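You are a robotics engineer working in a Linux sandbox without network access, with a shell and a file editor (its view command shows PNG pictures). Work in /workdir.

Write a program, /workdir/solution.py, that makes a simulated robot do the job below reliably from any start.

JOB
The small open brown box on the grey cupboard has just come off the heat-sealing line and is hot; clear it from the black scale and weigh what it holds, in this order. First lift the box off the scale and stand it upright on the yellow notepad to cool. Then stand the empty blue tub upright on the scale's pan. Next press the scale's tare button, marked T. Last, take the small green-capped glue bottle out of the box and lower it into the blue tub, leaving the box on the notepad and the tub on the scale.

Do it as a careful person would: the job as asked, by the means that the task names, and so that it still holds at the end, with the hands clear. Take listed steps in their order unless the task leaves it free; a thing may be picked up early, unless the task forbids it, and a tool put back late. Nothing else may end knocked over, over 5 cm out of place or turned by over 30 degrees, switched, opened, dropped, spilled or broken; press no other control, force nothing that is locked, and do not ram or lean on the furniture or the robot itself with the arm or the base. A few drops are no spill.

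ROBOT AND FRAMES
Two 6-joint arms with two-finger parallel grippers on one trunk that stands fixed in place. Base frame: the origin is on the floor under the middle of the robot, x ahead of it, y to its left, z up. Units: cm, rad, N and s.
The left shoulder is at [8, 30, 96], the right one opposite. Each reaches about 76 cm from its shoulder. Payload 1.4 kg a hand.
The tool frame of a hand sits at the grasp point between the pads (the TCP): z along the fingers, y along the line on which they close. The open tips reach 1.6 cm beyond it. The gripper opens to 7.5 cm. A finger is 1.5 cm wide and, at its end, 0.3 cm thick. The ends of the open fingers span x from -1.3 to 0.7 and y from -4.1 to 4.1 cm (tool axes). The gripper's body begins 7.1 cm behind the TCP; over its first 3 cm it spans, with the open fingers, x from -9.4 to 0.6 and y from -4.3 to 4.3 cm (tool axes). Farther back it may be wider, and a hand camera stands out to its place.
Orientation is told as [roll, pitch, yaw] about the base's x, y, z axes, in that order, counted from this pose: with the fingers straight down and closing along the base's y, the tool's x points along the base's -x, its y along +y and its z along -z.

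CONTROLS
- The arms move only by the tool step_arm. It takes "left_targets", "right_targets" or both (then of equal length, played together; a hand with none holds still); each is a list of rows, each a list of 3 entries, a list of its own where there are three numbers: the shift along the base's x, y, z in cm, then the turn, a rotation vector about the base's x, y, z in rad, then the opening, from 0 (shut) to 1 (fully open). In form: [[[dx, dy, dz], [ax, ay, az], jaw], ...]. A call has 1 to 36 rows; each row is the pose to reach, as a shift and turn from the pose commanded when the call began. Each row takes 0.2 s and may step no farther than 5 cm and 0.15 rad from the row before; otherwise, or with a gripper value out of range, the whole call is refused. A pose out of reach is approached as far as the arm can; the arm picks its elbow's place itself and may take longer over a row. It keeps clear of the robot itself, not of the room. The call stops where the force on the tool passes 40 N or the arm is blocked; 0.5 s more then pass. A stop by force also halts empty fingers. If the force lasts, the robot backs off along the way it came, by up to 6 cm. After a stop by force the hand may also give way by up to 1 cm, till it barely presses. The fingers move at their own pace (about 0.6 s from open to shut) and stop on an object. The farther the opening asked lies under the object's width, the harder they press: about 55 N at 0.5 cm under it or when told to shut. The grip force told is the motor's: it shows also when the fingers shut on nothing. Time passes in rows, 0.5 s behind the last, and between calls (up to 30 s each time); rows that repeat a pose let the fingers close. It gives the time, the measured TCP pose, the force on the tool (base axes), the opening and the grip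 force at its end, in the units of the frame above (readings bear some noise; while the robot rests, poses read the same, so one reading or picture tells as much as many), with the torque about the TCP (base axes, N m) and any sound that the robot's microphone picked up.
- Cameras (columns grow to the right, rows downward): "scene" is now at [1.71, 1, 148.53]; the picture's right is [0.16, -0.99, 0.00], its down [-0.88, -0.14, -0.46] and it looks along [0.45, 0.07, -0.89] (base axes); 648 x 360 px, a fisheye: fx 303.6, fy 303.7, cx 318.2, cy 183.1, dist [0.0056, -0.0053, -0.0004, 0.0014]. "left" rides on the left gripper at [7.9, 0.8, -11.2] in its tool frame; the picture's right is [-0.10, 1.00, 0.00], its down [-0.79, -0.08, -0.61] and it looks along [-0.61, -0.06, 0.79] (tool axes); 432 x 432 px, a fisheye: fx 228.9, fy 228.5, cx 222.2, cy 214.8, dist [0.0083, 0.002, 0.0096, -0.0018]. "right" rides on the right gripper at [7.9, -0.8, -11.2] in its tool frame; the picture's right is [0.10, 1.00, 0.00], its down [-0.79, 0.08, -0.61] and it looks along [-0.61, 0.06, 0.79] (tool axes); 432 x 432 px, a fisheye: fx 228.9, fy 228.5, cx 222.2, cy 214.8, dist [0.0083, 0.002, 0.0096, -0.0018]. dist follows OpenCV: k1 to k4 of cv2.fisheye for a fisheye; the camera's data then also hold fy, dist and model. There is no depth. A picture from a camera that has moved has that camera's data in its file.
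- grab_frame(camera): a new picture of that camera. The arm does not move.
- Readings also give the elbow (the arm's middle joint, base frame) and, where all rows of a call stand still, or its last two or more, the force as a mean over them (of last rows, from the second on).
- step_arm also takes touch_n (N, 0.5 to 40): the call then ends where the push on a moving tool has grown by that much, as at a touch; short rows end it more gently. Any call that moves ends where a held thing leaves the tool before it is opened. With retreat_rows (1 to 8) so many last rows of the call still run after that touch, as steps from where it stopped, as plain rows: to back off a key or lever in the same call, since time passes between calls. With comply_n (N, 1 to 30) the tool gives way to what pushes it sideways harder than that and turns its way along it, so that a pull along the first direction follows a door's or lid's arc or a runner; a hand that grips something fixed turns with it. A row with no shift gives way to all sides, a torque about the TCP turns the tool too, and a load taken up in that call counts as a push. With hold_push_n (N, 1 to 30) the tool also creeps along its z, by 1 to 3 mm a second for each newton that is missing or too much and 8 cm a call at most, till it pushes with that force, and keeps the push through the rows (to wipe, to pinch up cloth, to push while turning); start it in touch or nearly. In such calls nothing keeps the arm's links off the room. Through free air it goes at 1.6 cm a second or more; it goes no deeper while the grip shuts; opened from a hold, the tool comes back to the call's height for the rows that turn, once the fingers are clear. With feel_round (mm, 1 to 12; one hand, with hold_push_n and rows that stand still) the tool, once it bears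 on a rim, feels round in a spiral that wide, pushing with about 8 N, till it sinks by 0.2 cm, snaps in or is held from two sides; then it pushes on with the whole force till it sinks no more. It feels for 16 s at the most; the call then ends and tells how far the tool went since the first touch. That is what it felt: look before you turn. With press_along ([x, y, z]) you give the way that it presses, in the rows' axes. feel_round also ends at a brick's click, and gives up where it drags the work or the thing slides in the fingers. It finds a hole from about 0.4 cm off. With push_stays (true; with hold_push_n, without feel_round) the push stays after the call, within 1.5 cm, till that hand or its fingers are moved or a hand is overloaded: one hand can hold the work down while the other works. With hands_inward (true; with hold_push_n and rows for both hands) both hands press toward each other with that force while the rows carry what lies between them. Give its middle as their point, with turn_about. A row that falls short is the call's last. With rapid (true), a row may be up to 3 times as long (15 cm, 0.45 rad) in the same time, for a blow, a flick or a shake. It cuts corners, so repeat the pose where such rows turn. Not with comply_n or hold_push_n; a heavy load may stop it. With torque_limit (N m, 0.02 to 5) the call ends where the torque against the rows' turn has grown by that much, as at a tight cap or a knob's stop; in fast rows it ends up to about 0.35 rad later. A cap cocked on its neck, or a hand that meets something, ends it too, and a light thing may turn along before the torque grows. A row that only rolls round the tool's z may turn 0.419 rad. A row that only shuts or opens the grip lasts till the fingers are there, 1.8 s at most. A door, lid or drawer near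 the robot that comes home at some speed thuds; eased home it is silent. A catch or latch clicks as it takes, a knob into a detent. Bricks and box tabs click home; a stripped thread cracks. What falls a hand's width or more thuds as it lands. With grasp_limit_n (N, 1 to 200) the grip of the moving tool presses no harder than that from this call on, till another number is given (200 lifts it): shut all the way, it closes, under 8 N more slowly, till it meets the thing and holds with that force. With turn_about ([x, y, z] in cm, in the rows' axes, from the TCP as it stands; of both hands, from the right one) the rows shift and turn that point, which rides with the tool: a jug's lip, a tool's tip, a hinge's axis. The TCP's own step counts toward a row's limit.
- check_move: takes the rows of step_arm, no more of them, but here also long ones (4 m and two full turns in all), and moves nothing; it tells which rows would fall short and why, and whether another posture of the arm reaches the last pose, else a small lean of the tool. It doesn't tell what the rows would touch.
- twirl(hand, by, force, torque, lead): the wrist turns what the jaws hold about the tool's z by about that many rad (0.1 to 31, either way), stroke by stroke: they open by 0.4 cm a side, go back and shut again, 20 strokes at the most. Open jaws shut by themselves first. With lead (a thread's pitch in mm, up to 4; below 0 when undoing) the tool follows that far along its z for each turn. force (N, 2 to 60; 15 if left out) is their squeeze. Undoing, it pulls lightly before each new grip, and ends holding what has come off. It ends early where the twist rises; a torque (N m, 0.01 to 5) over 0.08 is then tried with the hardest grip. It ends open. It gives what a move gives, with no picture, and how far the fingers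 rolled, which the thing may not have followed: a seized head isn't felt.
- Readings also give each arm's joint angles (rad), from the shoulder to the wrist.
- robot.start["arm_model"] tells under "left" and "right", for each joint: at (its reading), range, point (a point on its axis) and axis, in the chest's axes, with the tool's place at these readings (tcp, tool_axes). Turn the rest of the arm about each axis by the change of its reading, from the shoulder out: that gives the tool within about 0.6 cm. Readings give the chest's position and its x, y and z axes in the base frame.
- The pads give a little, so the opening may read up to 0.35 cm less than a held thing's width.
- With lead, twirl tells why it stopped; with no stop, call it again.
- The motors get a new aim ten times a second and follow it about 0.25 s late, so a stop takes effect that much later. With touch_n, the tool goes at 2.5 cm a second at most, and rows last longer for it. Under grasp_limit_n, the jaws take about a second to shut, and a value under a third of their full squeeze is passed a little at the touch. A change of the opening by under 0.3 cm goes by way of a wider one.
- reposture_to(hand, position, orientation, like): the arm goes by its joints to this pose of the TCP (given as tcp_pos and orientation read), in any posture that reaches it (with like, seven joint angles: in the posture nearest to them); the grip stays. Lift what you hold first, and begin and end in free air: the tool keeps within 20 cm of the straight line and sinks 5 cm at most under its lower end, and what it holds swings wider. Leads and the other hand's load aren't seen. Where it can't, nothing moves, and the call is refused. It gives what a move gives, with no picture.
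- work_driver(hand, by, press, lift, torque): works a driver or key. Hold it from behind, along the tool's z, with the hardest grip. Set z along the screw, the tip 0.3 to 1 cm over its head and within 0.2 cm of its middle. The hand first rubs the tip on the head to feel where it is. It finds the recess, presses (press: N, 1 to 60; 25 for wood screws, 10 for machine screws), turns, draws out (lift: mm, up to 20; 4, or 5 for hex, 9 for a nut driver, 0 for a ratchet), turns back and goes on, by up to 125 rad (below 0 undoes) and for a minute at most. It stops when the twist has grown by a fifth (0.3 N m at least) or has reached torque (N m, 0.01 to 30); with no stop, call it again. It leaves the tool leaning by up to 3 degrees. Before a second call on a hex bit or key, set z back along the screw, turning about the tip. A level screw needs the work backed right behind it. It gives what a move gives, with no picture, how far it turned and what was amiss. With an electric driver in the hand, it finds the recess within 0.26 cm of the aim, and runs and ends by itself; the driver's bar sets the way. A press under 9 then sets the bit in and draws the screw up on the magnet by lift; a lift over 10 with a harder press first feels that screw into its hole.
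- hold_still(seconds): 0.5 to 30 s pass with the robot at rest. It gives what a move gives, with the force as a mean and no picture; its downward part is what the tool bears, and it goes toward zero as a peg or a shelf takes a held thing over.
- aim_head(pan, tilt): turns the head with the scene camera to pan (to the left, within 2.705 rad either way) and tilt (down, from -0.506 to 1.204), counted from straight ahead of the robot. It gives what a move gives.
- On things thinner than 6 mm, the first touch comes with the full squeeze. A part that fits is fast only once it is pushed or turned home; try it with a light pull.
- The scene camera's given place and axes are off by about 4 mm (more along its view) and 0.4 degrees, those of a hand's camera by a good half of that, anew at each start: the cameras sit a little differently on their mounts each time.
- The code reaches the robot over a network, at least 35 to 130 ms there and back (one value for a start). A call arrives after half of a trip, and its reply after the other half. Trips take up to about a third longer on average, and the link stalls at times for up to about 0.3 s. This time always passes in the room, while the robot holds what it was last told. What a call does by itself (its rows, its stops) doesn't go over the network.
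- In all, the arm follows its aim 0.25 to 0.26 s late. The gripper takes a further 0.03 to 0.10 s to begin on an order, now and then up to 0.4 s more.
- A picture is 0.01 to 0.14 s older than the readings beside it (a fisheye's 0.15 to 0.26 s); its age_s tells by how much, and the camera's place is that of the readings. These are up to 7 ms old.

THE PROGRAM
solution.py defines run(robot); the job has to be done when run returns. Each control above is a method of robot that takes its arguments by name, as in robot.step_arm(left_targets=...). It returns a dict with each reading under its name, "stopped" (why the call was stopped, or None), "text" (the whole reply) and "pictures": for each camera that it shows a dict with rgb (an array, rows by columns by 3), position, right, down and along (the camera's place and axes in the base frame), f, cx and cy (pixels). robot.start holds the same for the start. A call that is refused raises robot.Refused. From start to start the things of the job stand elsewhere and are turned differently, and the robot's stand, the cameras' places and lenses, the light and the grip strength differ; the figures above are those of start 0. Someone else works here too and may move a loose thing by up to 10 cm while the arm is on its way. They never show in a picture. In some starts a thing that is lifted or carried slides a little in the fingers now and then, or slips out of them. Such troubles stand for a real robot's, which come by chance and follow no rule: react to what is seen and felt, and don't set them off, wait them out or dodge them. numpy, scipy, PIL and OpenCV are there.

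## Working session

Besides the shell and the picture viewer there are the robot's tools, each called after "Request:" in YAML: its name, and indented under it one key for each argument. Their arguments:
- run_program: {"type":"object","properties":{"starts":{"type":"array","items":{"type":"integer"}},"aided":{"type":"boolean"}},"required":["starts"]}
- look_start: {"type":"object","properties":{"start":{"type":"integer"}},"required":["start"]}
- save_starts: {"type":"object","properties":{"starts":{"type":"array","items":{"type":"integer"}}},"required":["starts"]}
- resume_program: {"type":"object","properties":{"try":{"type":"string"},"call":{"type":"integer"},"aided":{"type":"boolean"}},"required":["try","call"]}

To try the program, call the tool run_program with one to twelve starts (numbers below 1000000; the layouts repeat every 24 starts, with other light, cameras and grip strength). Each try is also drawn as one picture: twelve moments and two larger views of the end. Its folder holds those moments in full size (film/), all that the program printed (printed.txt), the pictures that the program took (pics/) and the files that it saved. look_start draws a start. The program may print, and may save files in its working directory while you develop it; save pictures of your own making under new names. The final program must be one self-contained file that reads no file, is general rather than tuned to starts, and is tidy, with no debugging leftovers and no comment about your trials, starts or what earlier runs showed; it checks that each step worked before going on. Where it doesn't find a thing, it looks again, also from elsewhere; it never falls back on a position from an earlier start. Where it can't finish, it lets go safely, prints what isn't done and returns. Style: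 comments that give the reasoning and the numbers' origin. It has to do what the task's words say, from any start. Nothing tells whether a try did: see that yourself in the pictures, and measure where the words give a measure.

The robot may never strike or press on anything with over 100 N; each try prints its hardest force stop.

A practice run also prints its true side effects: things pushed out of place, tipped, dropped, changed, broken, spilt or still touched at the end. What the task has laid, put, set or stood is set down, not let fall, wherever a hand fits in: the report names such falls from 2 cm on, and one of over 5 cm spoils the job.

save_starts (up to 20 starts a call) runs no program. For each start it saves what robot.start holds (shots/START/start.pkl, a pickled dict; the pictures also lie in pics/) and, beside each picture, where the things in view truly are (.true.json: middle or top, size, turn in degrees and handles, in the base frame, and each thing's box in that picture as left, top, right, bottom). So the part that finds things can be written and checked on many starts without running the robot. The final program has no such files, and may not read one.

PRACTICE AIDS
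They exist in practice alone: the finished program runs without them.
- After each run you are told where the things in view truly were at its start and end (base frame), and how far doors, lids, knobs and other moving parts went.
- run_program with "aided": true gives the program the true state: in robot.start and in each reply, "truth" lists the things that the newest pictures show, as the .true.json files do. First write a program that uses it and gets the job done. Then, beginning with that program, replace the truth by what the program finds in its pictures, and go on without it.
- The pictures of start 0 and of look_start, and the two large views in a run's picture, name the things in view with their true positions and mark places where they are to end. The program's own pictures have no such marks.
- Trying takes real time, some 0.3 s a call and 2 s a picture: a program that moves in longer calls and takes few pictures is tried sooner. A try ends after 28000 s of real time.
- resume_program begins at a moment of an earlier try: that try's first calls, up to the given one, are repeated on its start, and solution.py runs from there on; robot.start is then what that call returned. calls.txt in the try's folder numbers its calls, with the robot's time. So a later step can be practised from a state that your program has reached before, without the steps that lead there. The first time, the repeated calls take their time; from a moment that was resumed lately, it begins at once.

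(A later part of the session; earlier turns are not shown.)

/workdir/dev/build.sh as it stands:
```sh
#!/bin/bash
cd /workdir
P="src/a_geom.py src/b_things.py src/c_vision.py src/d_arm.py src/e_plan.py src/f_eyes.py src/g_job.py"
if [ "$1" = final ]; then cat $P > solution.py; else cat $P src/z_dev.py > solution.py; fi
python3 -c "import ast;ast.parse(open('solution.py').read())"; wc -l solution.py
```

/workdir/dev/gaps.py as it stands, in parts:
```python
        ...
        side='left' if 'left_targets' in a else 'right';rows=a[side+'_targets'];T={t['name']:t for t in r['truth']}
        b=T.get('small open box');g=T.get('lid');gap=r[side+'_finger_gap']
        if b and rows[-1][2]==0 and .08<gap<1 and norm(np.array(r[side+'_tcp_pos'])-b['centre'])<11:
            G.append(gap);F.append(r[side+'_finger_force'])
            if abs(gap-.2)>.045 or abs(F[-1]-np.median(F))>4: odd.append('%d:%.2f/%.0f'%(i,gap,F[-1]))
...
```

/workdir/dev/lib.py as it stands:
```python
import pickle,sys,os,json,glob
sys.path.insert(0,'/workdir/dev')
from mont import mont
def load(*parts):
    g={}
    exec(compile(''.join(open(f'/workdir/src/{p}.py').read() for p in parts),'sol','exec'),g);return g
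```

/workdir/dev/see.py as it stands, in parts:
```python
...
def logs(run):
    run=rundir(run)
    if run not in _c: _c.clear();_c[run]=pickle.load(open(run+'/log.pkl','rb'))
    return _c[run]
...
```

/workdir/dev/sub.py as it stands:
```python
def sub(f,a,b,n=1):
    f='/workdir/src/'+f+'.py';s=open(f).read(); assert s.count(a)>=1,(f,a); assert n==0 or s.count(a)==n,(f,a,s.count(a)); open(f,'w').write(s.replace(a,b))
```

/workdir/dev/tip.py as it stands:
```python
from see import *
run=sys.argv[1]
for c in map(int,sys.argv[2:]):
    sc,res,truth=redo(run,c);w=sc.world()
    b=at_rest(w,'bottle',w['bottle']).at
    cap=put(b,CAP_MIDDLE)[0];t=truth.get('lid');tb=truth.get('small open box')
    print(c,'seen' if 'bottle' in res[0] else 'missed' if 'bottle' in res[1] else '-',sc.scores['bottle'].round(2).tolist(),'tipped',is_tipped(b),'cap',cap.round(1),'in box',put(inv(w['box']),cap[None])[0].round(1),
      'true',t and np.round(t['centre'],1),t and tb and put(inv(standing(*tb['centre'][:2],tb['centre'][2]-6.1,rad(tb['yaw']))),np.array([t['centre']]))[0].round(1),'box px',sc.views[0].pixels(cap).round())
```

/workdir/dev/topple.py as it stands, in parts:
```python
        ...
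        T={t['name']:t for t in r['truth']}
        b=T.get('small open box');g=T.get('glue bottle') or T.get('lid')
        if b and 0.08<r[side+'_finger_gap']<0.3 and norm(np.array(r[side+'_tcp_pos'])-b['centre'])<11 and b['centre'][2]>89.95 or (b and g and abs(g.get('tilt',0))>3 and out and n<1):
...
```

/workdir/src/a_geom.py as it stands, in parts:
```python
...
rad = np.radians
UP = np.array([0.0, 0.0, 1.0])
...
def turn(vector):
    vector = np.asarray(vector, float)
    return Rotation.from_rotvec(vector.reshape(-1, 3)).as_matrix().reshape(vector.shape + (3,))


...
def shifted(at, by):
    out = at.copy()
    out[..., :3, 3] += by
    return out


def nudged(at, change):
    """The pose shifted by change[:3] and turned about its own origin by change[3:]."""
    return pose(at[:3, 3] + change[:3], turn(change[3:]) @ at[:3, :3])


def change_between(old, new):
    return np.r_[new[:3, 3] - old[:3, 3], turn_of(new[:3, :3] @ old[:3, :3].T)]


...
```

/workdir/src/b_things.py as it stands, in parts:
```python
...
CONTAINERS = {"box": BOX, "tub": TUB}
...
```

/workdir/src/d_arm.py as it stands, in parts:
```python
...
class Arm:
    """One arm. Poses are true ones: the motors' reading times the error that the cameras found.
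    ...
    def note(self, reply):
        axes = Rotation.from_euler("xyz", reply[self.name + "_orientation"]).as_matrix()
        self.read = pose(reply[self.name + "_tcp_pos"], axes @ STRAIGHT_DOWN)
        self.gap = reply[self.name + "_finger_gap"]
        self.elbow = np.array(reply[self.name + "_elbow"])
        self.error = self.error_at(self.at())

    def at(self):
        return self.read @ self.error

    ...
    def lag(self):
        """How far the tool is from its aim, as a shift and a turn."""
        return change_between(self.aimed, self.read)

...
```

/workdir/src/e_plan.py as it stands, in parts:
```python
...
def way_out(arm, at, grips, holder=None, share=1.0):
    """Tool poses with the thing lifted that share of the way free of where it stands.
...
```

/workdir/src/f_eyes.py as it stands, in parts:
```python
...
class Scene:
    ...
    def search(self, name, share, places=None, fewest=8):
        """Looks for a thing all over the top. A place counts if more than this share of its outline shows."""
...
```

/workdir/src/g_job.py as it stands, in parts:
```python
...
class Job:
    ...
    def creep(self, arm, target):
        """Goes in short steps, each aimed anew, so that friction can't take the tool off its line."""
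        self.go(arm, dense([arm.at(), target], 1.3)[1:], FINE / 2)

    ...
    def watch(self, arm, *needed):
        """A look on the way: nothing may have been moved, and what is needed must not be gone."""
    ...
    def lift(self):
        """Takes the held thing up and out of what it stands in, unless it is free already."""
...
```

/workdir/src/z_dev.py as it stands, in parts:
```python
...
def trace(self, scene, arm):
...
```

```bash
cd /workdir/dev; export OMP_NUM_THREADS=1; cat win.py; python3 win.py 401 right 314 329 lid 2>&1 | cut -c1-220; cut -c1-210 ../runs/022_start401/trace.txt | grep -v "lower\|press" | sed -n 4,34p | cut -c1-200
```

```text
from see import *
# win.py RUN side lo hi
log,looks=logs(sys.argv[1]);side=sys.argv[2];lo,hi=int(sys.argv[3]),int(sys.argv[4]);name={'box':'small open box','tub':'blue tub','bottle':'lid'}[sys.argv[5]]
arm=Arm(side);arm.note(log[0][2]);cmd=arm.read.copy()
for i,(n,a,r) in enumerate(log):
    if n=='grab_frame':continue
    arm.note(r);mv=side+'_targets' in a
    if mv: t=a[side+'_targets'][-1];cmd=nudged(cmd,np.r_[t[0],t[1]])
    c=change_between(cmd,arm.read);T={t['name']:t for t in r.get('truth',[])}.get(name)
    if lo<=i<=hi: print(i,'%.1f'%r['t'],'n%d'%len(a[side+'_targets']) if mv else n[:4],np.round(t[0],1) if mv else '','tcp',arm.read[:3,3].round(1),'off',c[:3].round(1),np.degrees(c[3:]).round(1),'q',np.delete(r[side+'_joint angles'],2).round(2),T and (T['centre'],T.get('tilt',0)),r['stopped'] or '')
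Traceback (most recent call last):
  File "/workdir/dev/win.py", line 3, in <module>
    log,looks=logs(sys.argv[1]);side=sys.argv[2];lo,hi=int(sys.argv[3]),int(sys.argv[4]);name={'box':'small open box','tub':'blue tub','bottle':'lid'}[sys.argv[5]]
                                                                                              ~~~~~~~~~~~~~~~~~~~~~~~~~~~~~~~~~~~~~~~~~~~~~~~~~~~~~~~~^^^^^^^^^^^^^
KeyError: 'lid'
#26 l dh0.7/1.0 pad[106:100,79:78](0.7 -0.5 0.0) lag[-0.1  0.2  0.3]
PLAN box left > [ 69.6 -11.2  82.8] gap 2.9 pitch 72 yaw 0 grip [-0.5  4.  11.6] span 37.6/50.2 price 25.3
#31 l dh0.4/0.4 pad[106:100,0:0](0.7 -0.5 0.0) box[6:83,90:97](-0.1 0.0 0.0) lag[-0.  -0.   0.8] off[-2.52 -0.08  3.91]/1
#36 l dh0.2/0.2 pad[106:100,0:0](0.7 -0.5 0.0) box[6:100,103:98](-0.1 0.1 0.0) lag[-0.2 -0.1  0.3] off[-1.99 -0.23  2.26]/0
#42 l dh0.3/0.2 pad[106:100,0:0](0.7 -0.5 0.0) box[5:100,117:97](-0.1 0.1 0.0) lag[-0.4 -0.1  0.1] off[ 0.02 -0.22  0.27]/1
#48 l dh0.1/0.2 pad[106:100,0:0](0.7 -0.5 0.0) box[19:100,112:99](-0.1 0.1 0.1 tilt2) lag[-0.3  0.  -1.9] off[ 0.3  -0.09  0.46]/1 HELD z85.02 lean2.4 gap0.15 slid0.1/0
#55 l dh1.2/0.8 pad[72:100,6:83](0.7 -0.6 0.0) box[29:96,111:98](-0.4 -0.1 0.2 tilt1) lag[-0.   0.2  0.1] off[ 0.25 -0.    0.44]/1 HELD z86.59 lean2.2 gap0.15 slid0.1/0
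#64 l dh0.1/0.2 pad[64:100,6:83](0.7 -0.6 0.0) box[29:96,111:98](-0.5 -0.1 0.2 tilt2) lag[ 0.   0.4 -1.7] off[0.29 0.03 0.38]/1 HELD z83.86 lean0.8 gap0.15 slid0.1/0
#85 - pad[66:100](0.7 -0.7 0.0) box[47:97](0.1 -0.3 0.0)
#90 r dh1.1/0.5 pad[4:75,138:97](0.5 -0.6 0.0) box[9:100,103:98](0.2 -0.3 0.0) lag[-0.1 -0.1  0.4] off[-8.6  -8.17  7.16]/25
PLAN box right > [ 74.2 -22.2  82.8] gap 2.9 pitch 60 yaw -11 grip [-1.5 -4.  10.8] span 44.8/46.1 price 8.4
#95 r dh0.5/0.3 pad[4:75,72:100](0.5 -0.6 0.0) box[7:85,106:98](0.3 -0.4 0.0) lag[-0.3  0.1  0.4] off[-3.31  0.22  5.49]/1
#100 r dh0.0/0.2 pad[4:75,81:95](0.5 -0.5 0.0) box[8:100,114:96](0.3 -0.4 0.0) lag[-0.3  0.   0.2] off[-2.06 -0.1   3.3 ]/0
#106 r dh0.2/0.3 box[7:85,143:93](0.3 -0.4 0.0) lag[-0.4 -0.   0.3] off[0.05 0.06 0.15]/1
#112 r dh0.0/0.2 box[10:100,137:94](0.1 -0.5 0.0 tilt1) lag[-0.3  0.  -0.5] off[0.26 0.08 0.27]/1 HELD z84.73 lean0.8 gap0.19 slid0.1/0
#119 r dh0.6/0.5 box[17:94,137:98](0.3 -0.5 -0.0 tilt1) bot?[7:0,0:0](0.0 1.6 0.6 tilt28) lag[-0.4  0.1  0.2] off[ 0.2  -0.03  0.25]/1 HELD z85.66 lean0.7 gap0.19 slid0.1/1
#124 r dh0.1/0.2 box[16:100,136:98](0.4 -0.5 -0.1 tilt2) bot?[7:0,0:0](0.1 1.6 0.6 tilt28) lag[-0.3  0.1 -1.4] off[0.23 0.04 0.3 ]/1 HELD z83.07 lean2.0 gap0.19 slid0.1/1
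#137 - box[34:100](0.4 -0.4 0.0)
#141 r dh1.0/0.6 box[0:0,140:95](0.4 -0.4 -0.1) lag[-0.  -0.1  0.4] off[-6.13  6.52  9.57]/13
PLAN box right > [ 71.9 -25.3  82.8] gap 2.9 pitch 72 yaw -1 grip [ 0.5  4.  11.2] span 46.3/48.0 price 8.9
#147 r dh1.2/0.4 box[0:0,151:97](0.5 -0.3 0.0) lag[-0.3 -0.1  0.5] off[-4.36 -0.11  4.35]/1
#153 r dh0.4/0.1 box[0:0,167:98](0.5 -0.3 0.0) lag[-0.1  0.1  0.4] off[-2.01  0.49  2.8 ]/0
#160 r dh0.3/0.3 box[0:0,203:99](0.4 -0.2 0.0) lag[-0.1  0.1  0.6] off[0.32 0.03 0.18]/1
#167 r dh0.2/0.1 box[0:0,214:95](0.4 -0.2 0.0 tilt2) lag[-0.3  0.1 -2.3] off[ 0.35 -0.1   0.03]/1 HELD z83.72 lean2.2 gap0.21 slid0.2/0
#175 r dh0.7/0.3 box[47:100,201:95](0.0 -0.4 0.2 tilt3) lag[-0.1  0.1  0.4] off[ 0.27 -0.06  0.48]/2 HELD z85.62 lean3.4 gap0.21 slid0.4/2
#181 r dh0.4/0.5 box[48:97,194:96](0.4 -0.5 0.0 tilt4) lag[-0.2  0.1 -0.5] off[ 0.35 -0.11  0.62]/5 HELD z84.42 lean3.7 gap0.21 slid0.2/2
#200 - pad[82:100](0.7 -0.4 0.0) box[37:100](0.3 -0.5 -0.0)
#205 l dh1.2/0.5 pad[82:100,0:0](0.7 -0.4 0.0) box[37:97,0:0](0.3 -0.5 0.0) lag[-0.1  0.2  0.3] off[32.43 44.84  3.19]/29
PLAN tub left > [67.  14.  83.8] gap 3.8 pitch 48 yaw 42 grip [-0.5  3.5  6.8] span 46.6/44.8 price 7.0
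#209 l dh0.8/1.0 pad[82:100,0:0](0.7 -0.4 0.0) tub[0:0,180:80](-0.2 0.3 -0.0) lag[-0.2 -0.2  0.5] off[-3.27 -1.01  6.53]/1
#215 l dh0.2/0.4 pad[81:100,0:0](0.7 -0.4 0.0) tub[0:0,192:65](-0.2 0.3 0.0) lag[-0.1 -0.3  0.5] off[-1.86 -0.47  4.26]/1
```

```bash
cd /workdir/dev; export OMP_NUM_THREADS=1; cat > fg.py <<'E'
from see import *
log,looks=logs(sys.argv[1]);side=sys.argv[2];lo,hi=int(sys.argv[3]),int(sys.argv[4])
arm=Arm(side);arm.note(log[0][2]);cmd=arm.read.copy()
for i,(n,a,r) in enumerate(log):
    T={t['name']:t for t in r.get('truth',[])};L=T.get('lid') or T.get('glue bottle');B=T.get('small open box')
    tr=(L and (L['name'][0],L['centre'],L.get('tilt',0)),B and (B['centre'],B['yaw'],B.get('tilt',0)))
    if n=='grab_frame':
        if lo<=i<=hi: print(i,'grab',tr)
        continue
    arm.note(r);mv=side+'_targets' in a
    if mv: t=a[side+'_targets'][-1];cmd=nudged(cmd,np.r_[t[0],t[1]])
    c=change_between(cmd,arm.read)
    if lo<=i<=hi: print(i,'%.1f'%r['t'],'n%d'%len(a[side+'_targets']) if mv else n[:4],np.round(t[0],1) if mv else '',np.degrees(t[1]).round() if mv else '','tcp',arm.read[:3,3].round(1),'lag',c[:3].round(1),np.degrees(c[3:]).round(),'gap',r[side+'_finger_gap'],r[side+'_finger_force'],r.get('heard') or '',tr)
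E
python3 fg.py 401 right 314 329 | cut -c1-230; python3 fg.py 401 right 108 119 | cut -c1-230
```

```text
314 445.6 hold   tcp [ 73.  -24.8  93. ] lag [-0.1  0.2  0.8] [ 0. -0.  0.] gap 3.47 0.0  (None, ([70.2, -25.6, 88.9], 60.0, 0))
315 grab (None, ([70.2, -25.6, 88.9], 60.0, 0))
316 grab (None, ([70.2, -25.6, 88.9], 60.0, 0))
317 447.6 n4 [-0.2 -0.3  0. ] [0. 0. 0.] tcp [ 73.  -25.   92.7] lag [0.1 0.3 0.5] [ 0. -0.  0.] gap 3.44 0.0  (None, ([70.2, -25.6, 88.9], 60.0, 0))
318 448.7 n3 [-0.1 -0.1  0. ] [0. 0. 0.] tcp [ 73.  -25.   92.6] lag [0.2 0.3 0.4] [ 0. -0.  0.] gap 3.46 0.1  (None, ([70.2, -25.6, 88.9], 60.0, 0))
319 450.0 n3 [-0.2 -0.1  0. ] [0. 0. 0.] tcp [ 73.  -25.1  92.7] lag [0.4 0.3 0.5] [ 0. -1.  0.] gap 3.46 0.0  (None, ([70.3, -25.6, 88.9], 59.0, 0))
320 451.4 n4 [-0.2 -0.   0. ] [0. 0. 0.] tcp [ 72.9 -25.1  92.7] lag [0.5 0.4 0.5] [ 0. -1.  0.] gap 3.43 0.0  (None, ([70.2, -25.6, 88.9], 59.0, 0))
321 453.8 n8 [0 0 0] [0. 0. 0.] tcp [ 72.9 -25.3  92.7] lag [0.5 0.2 0.5] [-0. -1.  0.] gap 2.68 53.8  (None, ([70.2, -25.7, 88.9], 59.0, 0))
322 454.9 n3 [0.1 0.  1. ] [-0. -1.  0.] tcp [ 72.8 -25.3  92.8] lag [ 0.3  0.2 -0.4] [ 0. -0. -0.] gap 2.68 53.9  (None, ([70.2, -25.6, 88.9], 59.0, 0))
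323 457.3 n9 [-0.5  0.1  0.7] [-2. -4. -0.] tcp [ 72.1 -25.5  93.3] lag [ 0.2 -0.1 -0.6] [0. 0. 0.] gap 2.6 54.4  (None, ([70.0, -25.6, 88.9], 59.0, 0))
324 459.4 n8 [-0.4  0.4  0.8] [-2. -4.  0.] tcp [ 71.7 -25.2  93.8] lag [ 0.1 -0.3 -0.9] [-0.  1.  0.] gap 2.59 53.4  (None, ([69.8, -25.4, 89.0], 59.0, 2))
325 461.4 n7 [-0.4  0.3  1. ] [-2. -4.  0.] tcp [ 71.2 -24.9  94.5] lag [ 0.1 -0.3 -1.2] [0. 2. 0.] gap 2.59 53.6  (None, ([70.0, -25.6, 88.9], 59.0, 0))
326 463.4 n7 [-0.4  0.1  1. ] [-2. -4.  0.] tcp [ 70.9 -24.7  95.4] lag [ 0.  -0.2 -1.3] [0. 2. 0.] gap 2.59 53.5  (None, ([70.0, -25.6, 88.9], 59.0, 0))
327 465.4 n7 [-0.3  0.1  0.9] [-2. -4.  0.] tcp [ 70.7 -24.7  96.5] lag [ 0.2 -0.2 -1. ] [ 0.  1. -0.] gap 0.0 41.6  (None, ([70.0, -25.6, 88.9], 59.0, 0))
328 466.3 step   tcp [ 70.7 -24.7  96.5] lag [ 0.2 -0.2 -1. ] [ 0.  1. -0.] gap 0.0 41.8  (None, ([70.0, -25.6, 88.9], 59.0, 0))
329 467.3 n2 [-0.  0.  0.] [0. 0. 0.] tcp [ 70.7 -24.8  96.5] lag [ 0.2 -0.3 -1. ] [ 0.  1. -0.] gap 0.0 42.0  (None, ([70.0, -25.6, 88.9], 59.0, 0))
108 173.9 n7 [0.1 0.  2. ] [ 0. -0.  0.] tcp [ 65.7 -15.1  94.7] lag [-0.3  0.  -0.6] [-0.  1.  0.] gap 0.19 54.2  (None, ([67.3, -11.4, 89.8], -12.0, 1))
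109 175.4 n5 [0.1 0.  0.9] [ 0. -0. -0.] tcp [ 65.8 -15.1  95.6] lag [-0.3  0.  -0.6] [-0.  1.  0.] gap 0.19 53.6  (None, ([67.5, -11.3, 90.8], -12.0, 1))
110 176.5 hold   tcp [ 65.8 -15.1  95.7] lag [-0.3  0.  -0.5] [-0.  1. -0.] gap 0.19 53.5  (None, ([67.5, -11.3, 90.8], -12.0, 1))
111 grab (None, ([67.5, -11.3, 90.8], -12.0, 1))
112 grab (None, ([67.5, -11.3, 90.8], -12.0, 1))
113 177.9 n2 [-0. -0. -0.] [ 0. -0. -0.] tcp [ 65.8 -15.1  95.7] lag [-0.3  0.  -0.5] [-1.  1.  0.] gap 0.19 53.4  (None, ([67.5, -11.3, 90.8], -12.0, 1))
114 179.1 n3 [0.  0.  1.5] [0. 0. 0.] tcp [ 65.8 -15.1  96.5] lag [-0.3  0.  -1.1] [-1.  1.  0.] gap 0.19 53.9  (None, ([67.5, -11.3, 91.6], -12.0, 1))
115 182.4 n14 [  5.4 -10.6   0.7] [ 0.  0. 11.] tcp [ 71.1 -25.6  98.1] lag [-0.3  0.1 -0.2] [-0.  1. -0.] gap 0.19 53.8  (None, ([72.1, -21.5, 93.3], -1.0, 1))
116 183.8 n4 [ 0.1 -0.1 -1.9] [-0. -0.  0.] tcp [ 71.2 -25.6  96.6] lag [-0.4  0.1  0.2] [-0.  1. -0.] gap 0.19 54.5  (None, ([72.2, -21.5, 91.8], -1.0, 1))
117 184.8 hold   tcp [ 71.2 -25.6  96.6] lag [-0.4  0.1  0.2] [-0.  1. -0.] gap 0.19 53.9  (None, ([72.2, -21.5, 91.8], -1.0, 1))
118 grab (('l', [72.7, -23.5, 95.3], 28), ([72.2, -21.5, 91.8], -1.0, 1))
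119 grab (('l', [72.7, -23.5, 95.3], 28), ([72.2, -21.5, 91.8], -1.0, 1))
```

```bash
cd /workdir/dev; export OMP_NUM_THREADS=1; python3 tip.py 401 64 85 90 95 100 106 112 119 | cut -c1-170; python3 fg.py 401 right 100 108 | cut -c1-230; cat gaps.py
```

```text
64 - [[0.0, 0.0], [0.0, 0.0]] tipped False cap [ 68.6 -10.7  94.1] in box [-0.1  0.  10.2] true [ 67.1 -11.   93.8] [ 0.1 -0.1 10.1] box px [381. 177.]
85 seen [[22.0, 1.0]] tipped False cap [ 69.3 -11.2  93. ] in box [-0.4  0.  10.2] true None None box px [382. 179.]
90 seen [[0.0, 0.0], [36.0, 1.0]] tipped False cap [ 70.1 -11.3  93. ] in box [ 0.3  0.1 10.2] true [ 67.4 -11.4  92.9] [ 0.  -0.  10.1] box px [383. 177.]
95 - [[0.0, 0.0], [0.0, 0.0]] tipped False cap [ 70.1 -11.3  93. ] in box [ 0.2  0.1 10.2] true [ 67.4 -11.4  92.9] [ 0.  -0.  10.1] box px [383. 177.]
100 - [[0.0, 0.0], [0.0, 0.0]] tipped False cap [ 70.1 -11.3  93. ] in box [ 0.2  0.1 10.2] true [ 67.4 -11.4  92.9] [ 0.  -0.  10.1] box px [383. 177.]
106 - [[0.0, 0.0], [0.0, 0.0]] tipped False cap [ 70.1 -11.3  93. ] in box [ 0.2  0.1 10.2] true None None box px [383. 177.]
112 - [[0.0, 0.0], [0.0, 0.0]] tipped False cap [ 69.9 -11.4  94.9] in box [ 0.1  0.1 10.2] true None None box px [384. 172.]
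119 - [[7.0, 0.0], [0.0, 0.0]] tipped False cap [ 74.8 -21.4  95.9] in box [ 0.1  0.2 10.2] true [ 72.7 -23.5  95.3] [ 0.5 -2.   9.6] box px [416. 162.]
100 grab (None, ([67.4, -11.4, 88.9], -11.0, 0))
101 166.1 n3 [ 0.7 -0.1 -1.1] [0. 0. 0.] tcp [ 64.  -15.   95.6] lag [-0.4  0.   0.2] [-0.  0. -0.] gap 2.92 0.0  (None, ([67.4, -11.4, 88.9], -11.0, 0))
102 167.3 n3 [ 0.8 -0.1 -1. ] [-0. -0. -0.] tcp [ 64.9 -15.   94.6] lag [-0.4  0.   0.2] [-0.  0.  0.] gap 2.92 0.2  (None, ([67.4, -11.4, 88.9], -11.0, 0))
103 168.4 n3 [ 0.6 -0.1 -1.1] [-0. -0. -0.] tcp [ 65.5 -15.2  93.5] lag [-0.4 -0.   0.2] [0. 0. 0.] gap 2.92 0.0  (None, ([67.4, -11.4, 88.9], -11.0, 0))
104 169.5 hold   tcp [ 65.5 -15.2  93.6] lag [-0.4 -0.   0.3] [0. 0. 0.] gap 2.92 0.1  (None, ([67.4, -11.4, 88.9], -11.0, 0))
105 grab (None, ([67.4, -11.4, 88.9], -11.0, 0))
106 grab (None, ([67.4, -11.4, 88.9], -11.0, 0))
107 171.9 n7 [0 0 0] [0. 0. 0.] tcp [ 65.7 -15.1  93.7] lag [-0.2  0.   0.4] [ 0. -0.  0.] gap 0.19 53.6  (None, ([67.4, -11.3, 88.9], -12.0, 0))
108 173.9 n7 [0.1 0.  2. ] [ 0. -0.  0.] tcp [ 65.7 -15.1  94.7] lag [-0.3  0.  -0.6] [-0.  1.  0.] gap 0.19 54.2  (None, ([67.3, -11.4, 89.8], -12.0, 1))
from see import *
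# gaps.py RUNS : gap/force while the box is held, and the bottle's state in the box's frame at the end
for d in sorted(sum([glob.glob('/workdir/runs/%s_start*'%r) for r in sys.argv[1:]],[])):
    log,looks=pickle.load(open(d+'/log.pkl','rb'));G=[];F=[];odd=[];state=None;first=None
    for i,(nm,a,r) in enumerate(log):
        if nm!='step_arm' or 'truth' not in r: continue
        side='left' if 'left_targets' in a else 'right';rows=a[side+'_targets'];T={t['name']:t for t in r['truth']}
        b=T.get('small open box');g=T.get('lid');gap=r[side+'_finger_gap']
        if b and rows[-1][2]==0 and .08<gap<1 and norm(np.array(r[side+'_tcp_pos'])-b['centre'])<11:
            G.append(gap);F.append(r[side+'_finger_force'])
            if abs(gap-.2)>.045 or abs(F[-1]-np.median(F))>4: odd.append('%d:%.2f/%.0f'%(i,gap,F[-1]))
        if b and g and g.get('tilt',0)>18 and b.get('tilt',0)<4:
            p=turn([0,0,-rad(b['yaw'])])@(np.array(g['centre'])-b['centre'])+[0,0,6.1]
            if abs(p[0])<6.5 and abs(p[1])<4 and p[2]<10.2:
                state='%s t%d'%(p.round(1),g['tilt']);first=first or '%d %s'%(i,state)
    print(os.path.basename(d),'gap %.2f F %.0f'%(np.median(G),np.median(F)) if G else '',*odd[:8],'| TOPPLE %s -> %s'%(first,state) if state else '')
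```

```bash
cd /workdir/dev; export OMP_NUM_THREADS=1; cat > dep.py <<'E'
from see import *
import re
rows=[]
for d in sorted(sum([glob.glob('/workdir/runs/%s_start*'%r) for r in sys.argv[1:]],[])):
    log,looks=pickle.load(open(d+'/log.pkl','rb'));first=None;state=''
    for i,(nm,a,r) in enumerate(log):
        T={t['name']:t for t in r.get('truth',[])};b=T.get('small open box');g=T.get('lid') 
        if b and g and g.get('tilt',0)>18 and b.get('tilt',0)<4:
            p=turn([0,0,-rad(b['yaw'])])@(np.array(g['centre'])-b['centre'])+[0,0,6.1]
            if abs(p[0])<6.5 and abs(p[1])<4 and p[2]<10.2 and not first: first=i;state=str(p.round(1))
    c=0;plans=[]
    for l in open(d+'/trace.txt'):
        if l[0]=='#': c=int(l.split()[0][1:])
        m=re.match(r'PLAN box (\w+).*pitch (\d+).*grip \[(.*?)\]',l)
        if m: g=[float(v) for v in m[3].split()];plans.append((c,m[1][0],int(m[2]),g))
    plans=[p for p in plans if not first or p[0]<first]
    for k,p in enumerate(plans):
        t=bool(first) and k==len(plans)-1
        rows.append((12.2-p[3][2],abs(p[3][0])>6,t))
        if t: print(os.path.basename(d),p,first,state)
R=np.array(rows)
for lo,hi in((-1,.5),(.5,.9),(.9,1.3),(1.3,1.7),(1.7,2.5)):
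    for short in (0,1):
        m=(R[:,0]>=lo)&(R[:,0]<hi)&(R[:,1]==short);print(lo,hi,'short' if short else 'long',int(R[m,2].sum()),'/',m.sum())
E
python3 dep.py 012 013 014 019 022
```

```text
013_start106 (26, 'l', 68, [-1.5, 4.0, 11.6]) 51 [4.6 2.1 8.7]
013_start107 (26, 'l', 68, [-1.5, 4.0, 11.6]) 51 [1.  2.1 9.6]
014_start108 (26, 'l', 64, [-1.5, -4.0, 11.2]) 56 [4.4 2.2 9.5]
019_start319 (26, 'l', 68, [-1.5, -4.0, 11.6]) 45 [ 0.4 -2.2  9.6]
019_start323 (26, 'l', 68, [-1.5, 4.0, 11.6]) 53 [-0.1  2.1  9.7]
022_start401 (90, 'r', 60, [-1.5, -4.0, 10.8]) 118 [ 0.5 -2.   9.6]
-1 0.5 long 0 / 3
-1 0.5 short 0 / 0
0.5 0.9 long 4 / 31
0.5 0.9 short 0 / 0
0.9 1.3 long 1 / 10
0.9 1.3 short 0 / 0
1.3 1.7 long 1 / 17
1.3 1.7 short 0 / 1
1.7 2.5 long 0 / 9
1.7 2.5 short 0 / 3
```

```bash
cd /workdir/dev; export OMP_NUM_THREADS=1; grep -h "PLAN box" ../runs/01[2349]_start*/trace.txt ../runs/022*/trace.txt | sed -e 's/.*pitch \([0-9]*\).*grip \[\([^]]*\)\].*/\1 \2/' | awk '{print $2, "p"$1}' | sort | uniq -c | sort -k2,2n | paste -sd' '; python3 gaps.py 013 014 019 022 | grep -v "F 5[0-9] $" | cut -c1-200
```

```text
      1 -6.4 p48       2 -6.4 p52       5 -2.5 p52       6 -2.5 p48       1 -1.5 p76       2 -1.5 p72       3 -1.5 p56       9 -1.5 p64      11 -1.5 p60      24 -1.5 p68       1 -0.5 p64       1 -0.5 p68       7 -0.5 p72       1 0.5 p64       1 0.5 p68       1 0.5 p69       1 0.5 p72       1 6.4 p56
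013_start106 gap 0.21 F 51 | TOPPLE 51 [4.6 2.1 8.7] t39 -> [4.5 2.1 8.7] t39
013_start107 gap 0.21 F 50 | TOPPLE 51 [1.  2.1 9.6] t27 -> [3.5 2.2 9.4] t29
013_start110 gap 0.21 F 60 
014_start108 gap 0.21 F 54 | TOPPLE 56 [4.4 2.2 9.5] t28 -> [4.6 2.3 9.2] t32
014_start206 gap 0.20 F 60 
019_start315  
019_start319 gap 0.20 F 52 44:0.42/0 | TOPPLE 45 [ 0.4 -2.2  9.6] t28 -> [ 0.  -2.1  9.5] t29
019_start323 gap 0.19 F 50 | TOPPLE 53 [-0.1  2.1  9.7] t26 -> [-0.   2.1  9.5] t29
022_start401 gap 0.19 F 54 43:0.15/54 44:0.15/54 45:0.15/54 49:0.15/54 50:0.15/54 51:0.15/54 52:0.15/54 56:0.15/54 | TOPPLE 120 [ 0.6 -2.   9.5] t28 -> [ 1.9 -2.1  9.4] t30
```

```bash
cd /workdir/dev; export OMP_NUM_THREADS=1; python3 - <<'E'
from sub import sub
sub('g_job','''            self.creep(arm, shifted(arm.at(), UP))
            self.creep(arm, way_out(arm, start, grip, source, 0.0))
''','''            # Its foot has to swing off one wall before its cap may leave the other.
            upright = way_out(arm, start, grip, source, 0.0)
            self.creep(arm, shifted(arm.at(), 1.5 * UP))
            self.creep(arm, nudged(arm.at(), np.r_[1.2 * UP, change_between(arm.at(), upright)[3:] / 3]))
            self.creep(arm, upright)
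''')
sub('g_job','''        arm, name = self.held[:2]
        self.lift()
        self.watch(arm)
        if name in CONTAINERS and self.held.grip[2, 3] > CONTAINERS[name].height:
''','''        arm, name, grip = self.held[:3]
        self.lift()
        self.watch(arm)
        if name in CONTAINERS and self.held.grip[2, 3] > max(CONTAINERS[name].height, grip[2, 3] + 0.35):
''')
sub('g_job','''        self.presses += 1
        for _ in range(12):
''','''        self.presses, clicked = self.presses + 1, False
        for _ in range(12):
''')
sub('g_job','''            if "click" in self.heard or arm.lag()[2] > min(2 + self.presses, 5):
                break
''','''            if clicked or arm.lag()[2] > min(2 + self.presses, 5):
                break
            clicked = "click" in self.heard             # one more step then takes the key home
''')
E
./build.sh; python3 see.py 323 272 279 272s 279s | cut -c1-600
```

```text
1783 solution.py
272 ({'scale', 'box', 'bottle', 'tub'}, set()) {'scale': ([63.2, 15.3, 82.0], [[45.0, 1.0], [0.0, 0.0]]), 'box': ([69.3, -11.4, 82.8], [[8.0, 1.0], [0.0, 0.0]]), 'tub': ([65.3, 15.7, 83.8], [[28.0, 0.89], [0.0, 0.0]]), 'bottle': ([65.2, 15.7, 95.1], [[0.0, 0.0], [171.0, 0.66]]), 'pad': ([77.3, -10.2, 82.0], [[15.0, 0.33], [0.0, 0.0]])}
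279 ({'pad', 'scale', 'box', 'tub'}, set()) {'scale': ([63.2, 15.3, 82.0], [[43.0, 1.0], [0.0, 0.0]]), 'box': ([69.2, -11.4, 82.8], [[19.0, 1.0], [0.0, 0.0]]), 'bottle': ([64.3, 15.7, 84.5], [[0.0, 0.0], [0.0, 0.0]]), 'pad': ([75.5, -10.2, 82.0], [[21.0, 0.9], [0.0, 0.0]]), 'tub': ([65.4, 15.7, 83.8], [[16.0, 0.88], [212.0, 0.5]])}
272s ({'scale', 'box', 'bottle', 'tub'}, set()) {'scale': ([63.2, 15.3, 82.0], [[45.0, 1.0], [0.0, 0.0]]), 'box': ([69.3, -11.4, 82.8], [[8.0, 1.0], [0.0, 0.0]]), 'tub': ([65.3, 15.7, 83.8], [[28.0, 0.89], [0.0, 0.0]]), 'bottle': ([65.2, 15.7, 95.1], [[0.0, 0.0], [171.0, 0.66]]), 'pad': ([77.3, -10.2, 82.0], [[15.0, 0.33], [0.0, 0.0]])}
279s ({'pad', 'scale', 'box', 'tub'}, set()) {'scale': ([63.2, 15.3, 82.0], [[43.0, 1.0], [0.0, 0.0]]), 'box': ([69.2, -11.4, 82.8], [[19.0, 1.0], [0.0, 0.0]]), 'bottle': ([64.3, 15.7, 84.5], [[0.0, 0.0], [0.0, 0.0]]), 'pad': ([75.5, -10.2, 82.0], [[21.0, 0.9], [0.0, 0.0]]), 'tub': ([65.4, 15.7, 83.8], [[16.0, 0.88], [212.0, 0.5]])}
```

View /workdir/dev/z.png

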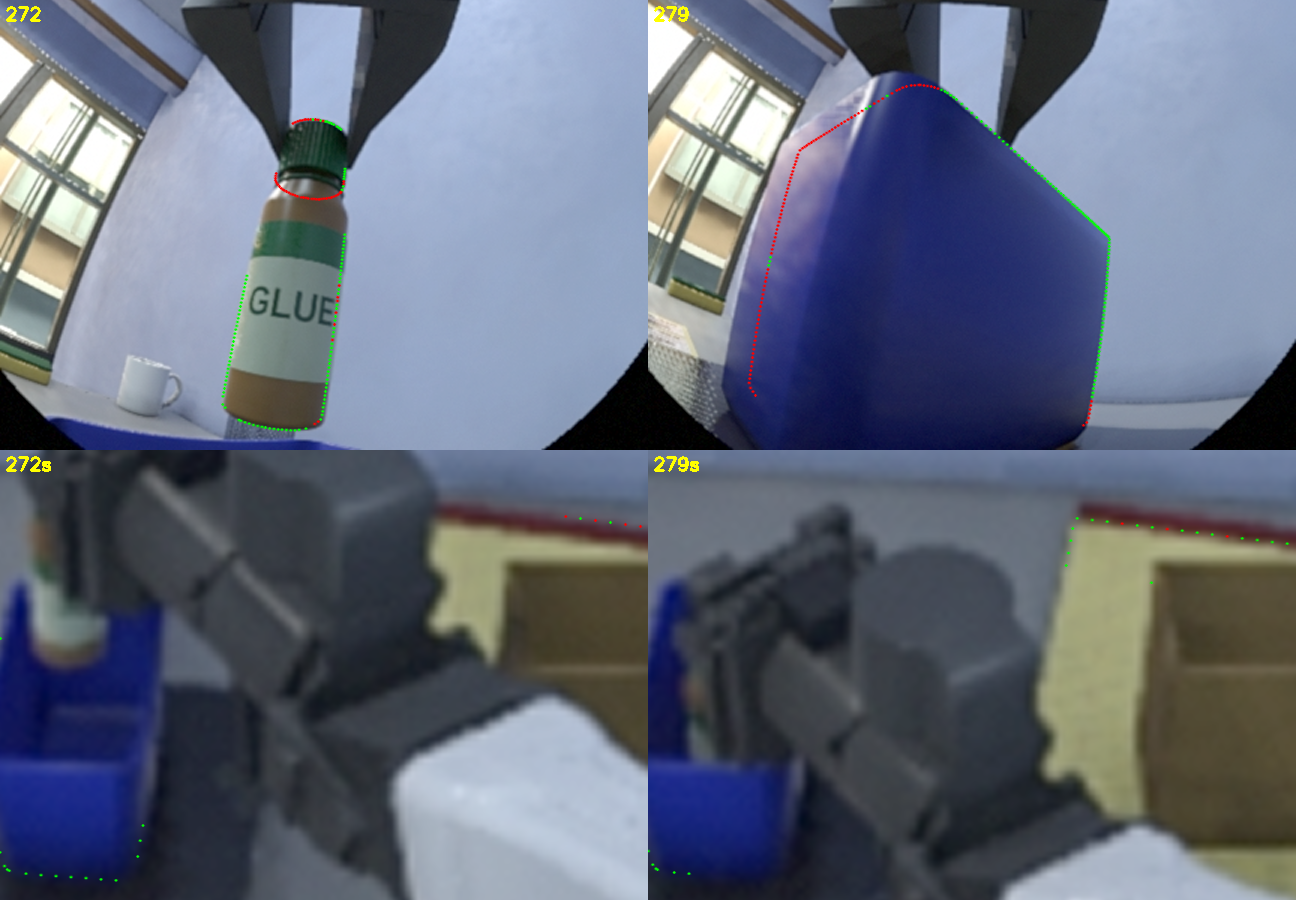

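```bash
cd /workdir/dev; export OMP_NUM_THREADS=1; python3 - <<'E'
import glob,re
n=0
for f in sorted(glob.glob('/workdir/runs/019*/trace.txt')+glob.glob('/workdir/runs/02*/trace.txt')):
    for l in open(f):
        if l[0]!='#': continue
        n+=1
        m=re.findall(r'(tub|box|pad|sca)[?!]?\[\d+:\d+,(\d+):(\d+)\]',l)
        dh=re.search(r'dh([\d.]+)/([\d.]+)',l)
        if any(int(c)>=40 and int(s)<68 for _,c,s in m) or (dh and 'HELD' in l and (float(dh[1])>1.1 or float(dh[2])>1.6)): print(f.split('/')[3][-7:],re.sub(r' lag.*?(HELD|$)',r' \1',l.strip())[:170])
print(n)
E
```

```text
tart320 #119 l dh1.7/1.1 tub[34:100,153:98](-0.4 0.1 0.1 tilt1) HELD z87.77 lean1.2 gap0.26 slid0.2/1
tart324 #80 l dh0.0/0.0 tub![37:2,180:7](4.2 8.8 0.0) 
tart324 #122 l dh1.3/1.0 sca[33:100,74:51](0.0 -0.0 0.0) tub[35:100,184:99](-0.1 -0.1 0.1 tilt2) HELD z85.74 lean2.7 gap0.20 slid0.2/1
tart335 #57 l dh0.6/0.7 sca[0:0,48:60](-0.0 -0.3 0.0) box[30:96,265:96](0.0 -0.5 0.2 tilt3) HELD z83.97 lean3.3 gap0.22 slid0.5/3
tart335 #169 l dh0.5/1.6 sca[32:100,69:49](0.0 -0.1 0.0) tub[38:100,189:98](-0.0 -0.3 -0.1 tilt1) HELD z86.31 lean0.2 gap0.27 slid0.1/1
tart335 #174 l dh0.3/1.1 sca[30:100,75:53](-0.0 -0.1 0.0) tub[40:100,188:98](0.1 -0.3 -0.2 tilt1) HELD z85.21 lean0.4 gap0.27 slid0.1/0
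tart319 #86 r dh0.2/0.3 box[27:100,105:63](0.2 -0.1 0.0) bot?[7:0,0:0] 
tart323 #8 l dh0.0/0.0 pad[57:73,60:58](0.6 -0.2 0.0) 
tart323 #279 r dh1.4/0.5 pad[21:90,0:0](-1.1 0.0 0.0) tub[16:87,212:50](-0.1 0.0 0.0) bot?[0:0,0:0](-0.8 -0.0 -0.2 tilt1) HELD z84.47 lean0.4 gap2.54 slid0.0/0
tart400 #114 l dh0.5/1.2 sca[38:97,57:38](0.0 -0.0 0.0) tub[36:100,138:95](-0.1 -0.1 -0.1 tilt2) HELD z86.47 lean1.5 gap0.27 slid0.0/1
tart401 #55 l dh1.2/0.8 pad[72:100,6:83](0.7 -0.6 0.0) box[29:96,111:98](-0.4 -0.1 0.2 tilt1) HELD z86.59 lean2.2 gap0.15 slid0.1/0
tart401 #215 l dh0.2/0.4 pad[81:100,0:0](0.7 -0.4 0.0) tub[0:0,192:65](-0.2 0.3 0.0) 
tart401 #242 l dh1.1/0.5 sca[52:100,81:45](0.0 -0.1 0.0) pad[82:100,14:100](0.7 -0.4 0.0) tub[20:100,150:91](-0.4 -0.2 -0.0 tilt2) HELD z85.66 lean1.0 gap0.26 slid0.4/0
tart401 #438 l dh1.3/1.3 box[40:100,39:97](0.5 -0.5 0.0) bot[5:60,58:87](0.4 0.1 -0.1 tilt2) HELD z93.74 lean0.9 gap2.53 slid0.1/1
tart407 #174 l dh0.3/1.4 sca[32:100,75:48](-0.0 -0.0 0.0) tub[39:100,144:95](-0.1 -0.2 0.0 tilt1) HELD z86.70 lean0.3 gap0.26 slid0.1/0
tart407 #179 l dh0.2/1.4 sca[30:100,78:53](0.0 0.0 0.0) tub[40:100,148:95](-0.1 -0.4 -0.1 tilt1) HELD z85.34 lean0.5 gap0.26 slid0.1/0
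tart409 #115 r dh1.2/0.7 box[37:100,126:99](0.0 -0.3 -0.2 tilt2) HELD z84.86 lean1.9 gap0.21 slid0.1/0
984
```

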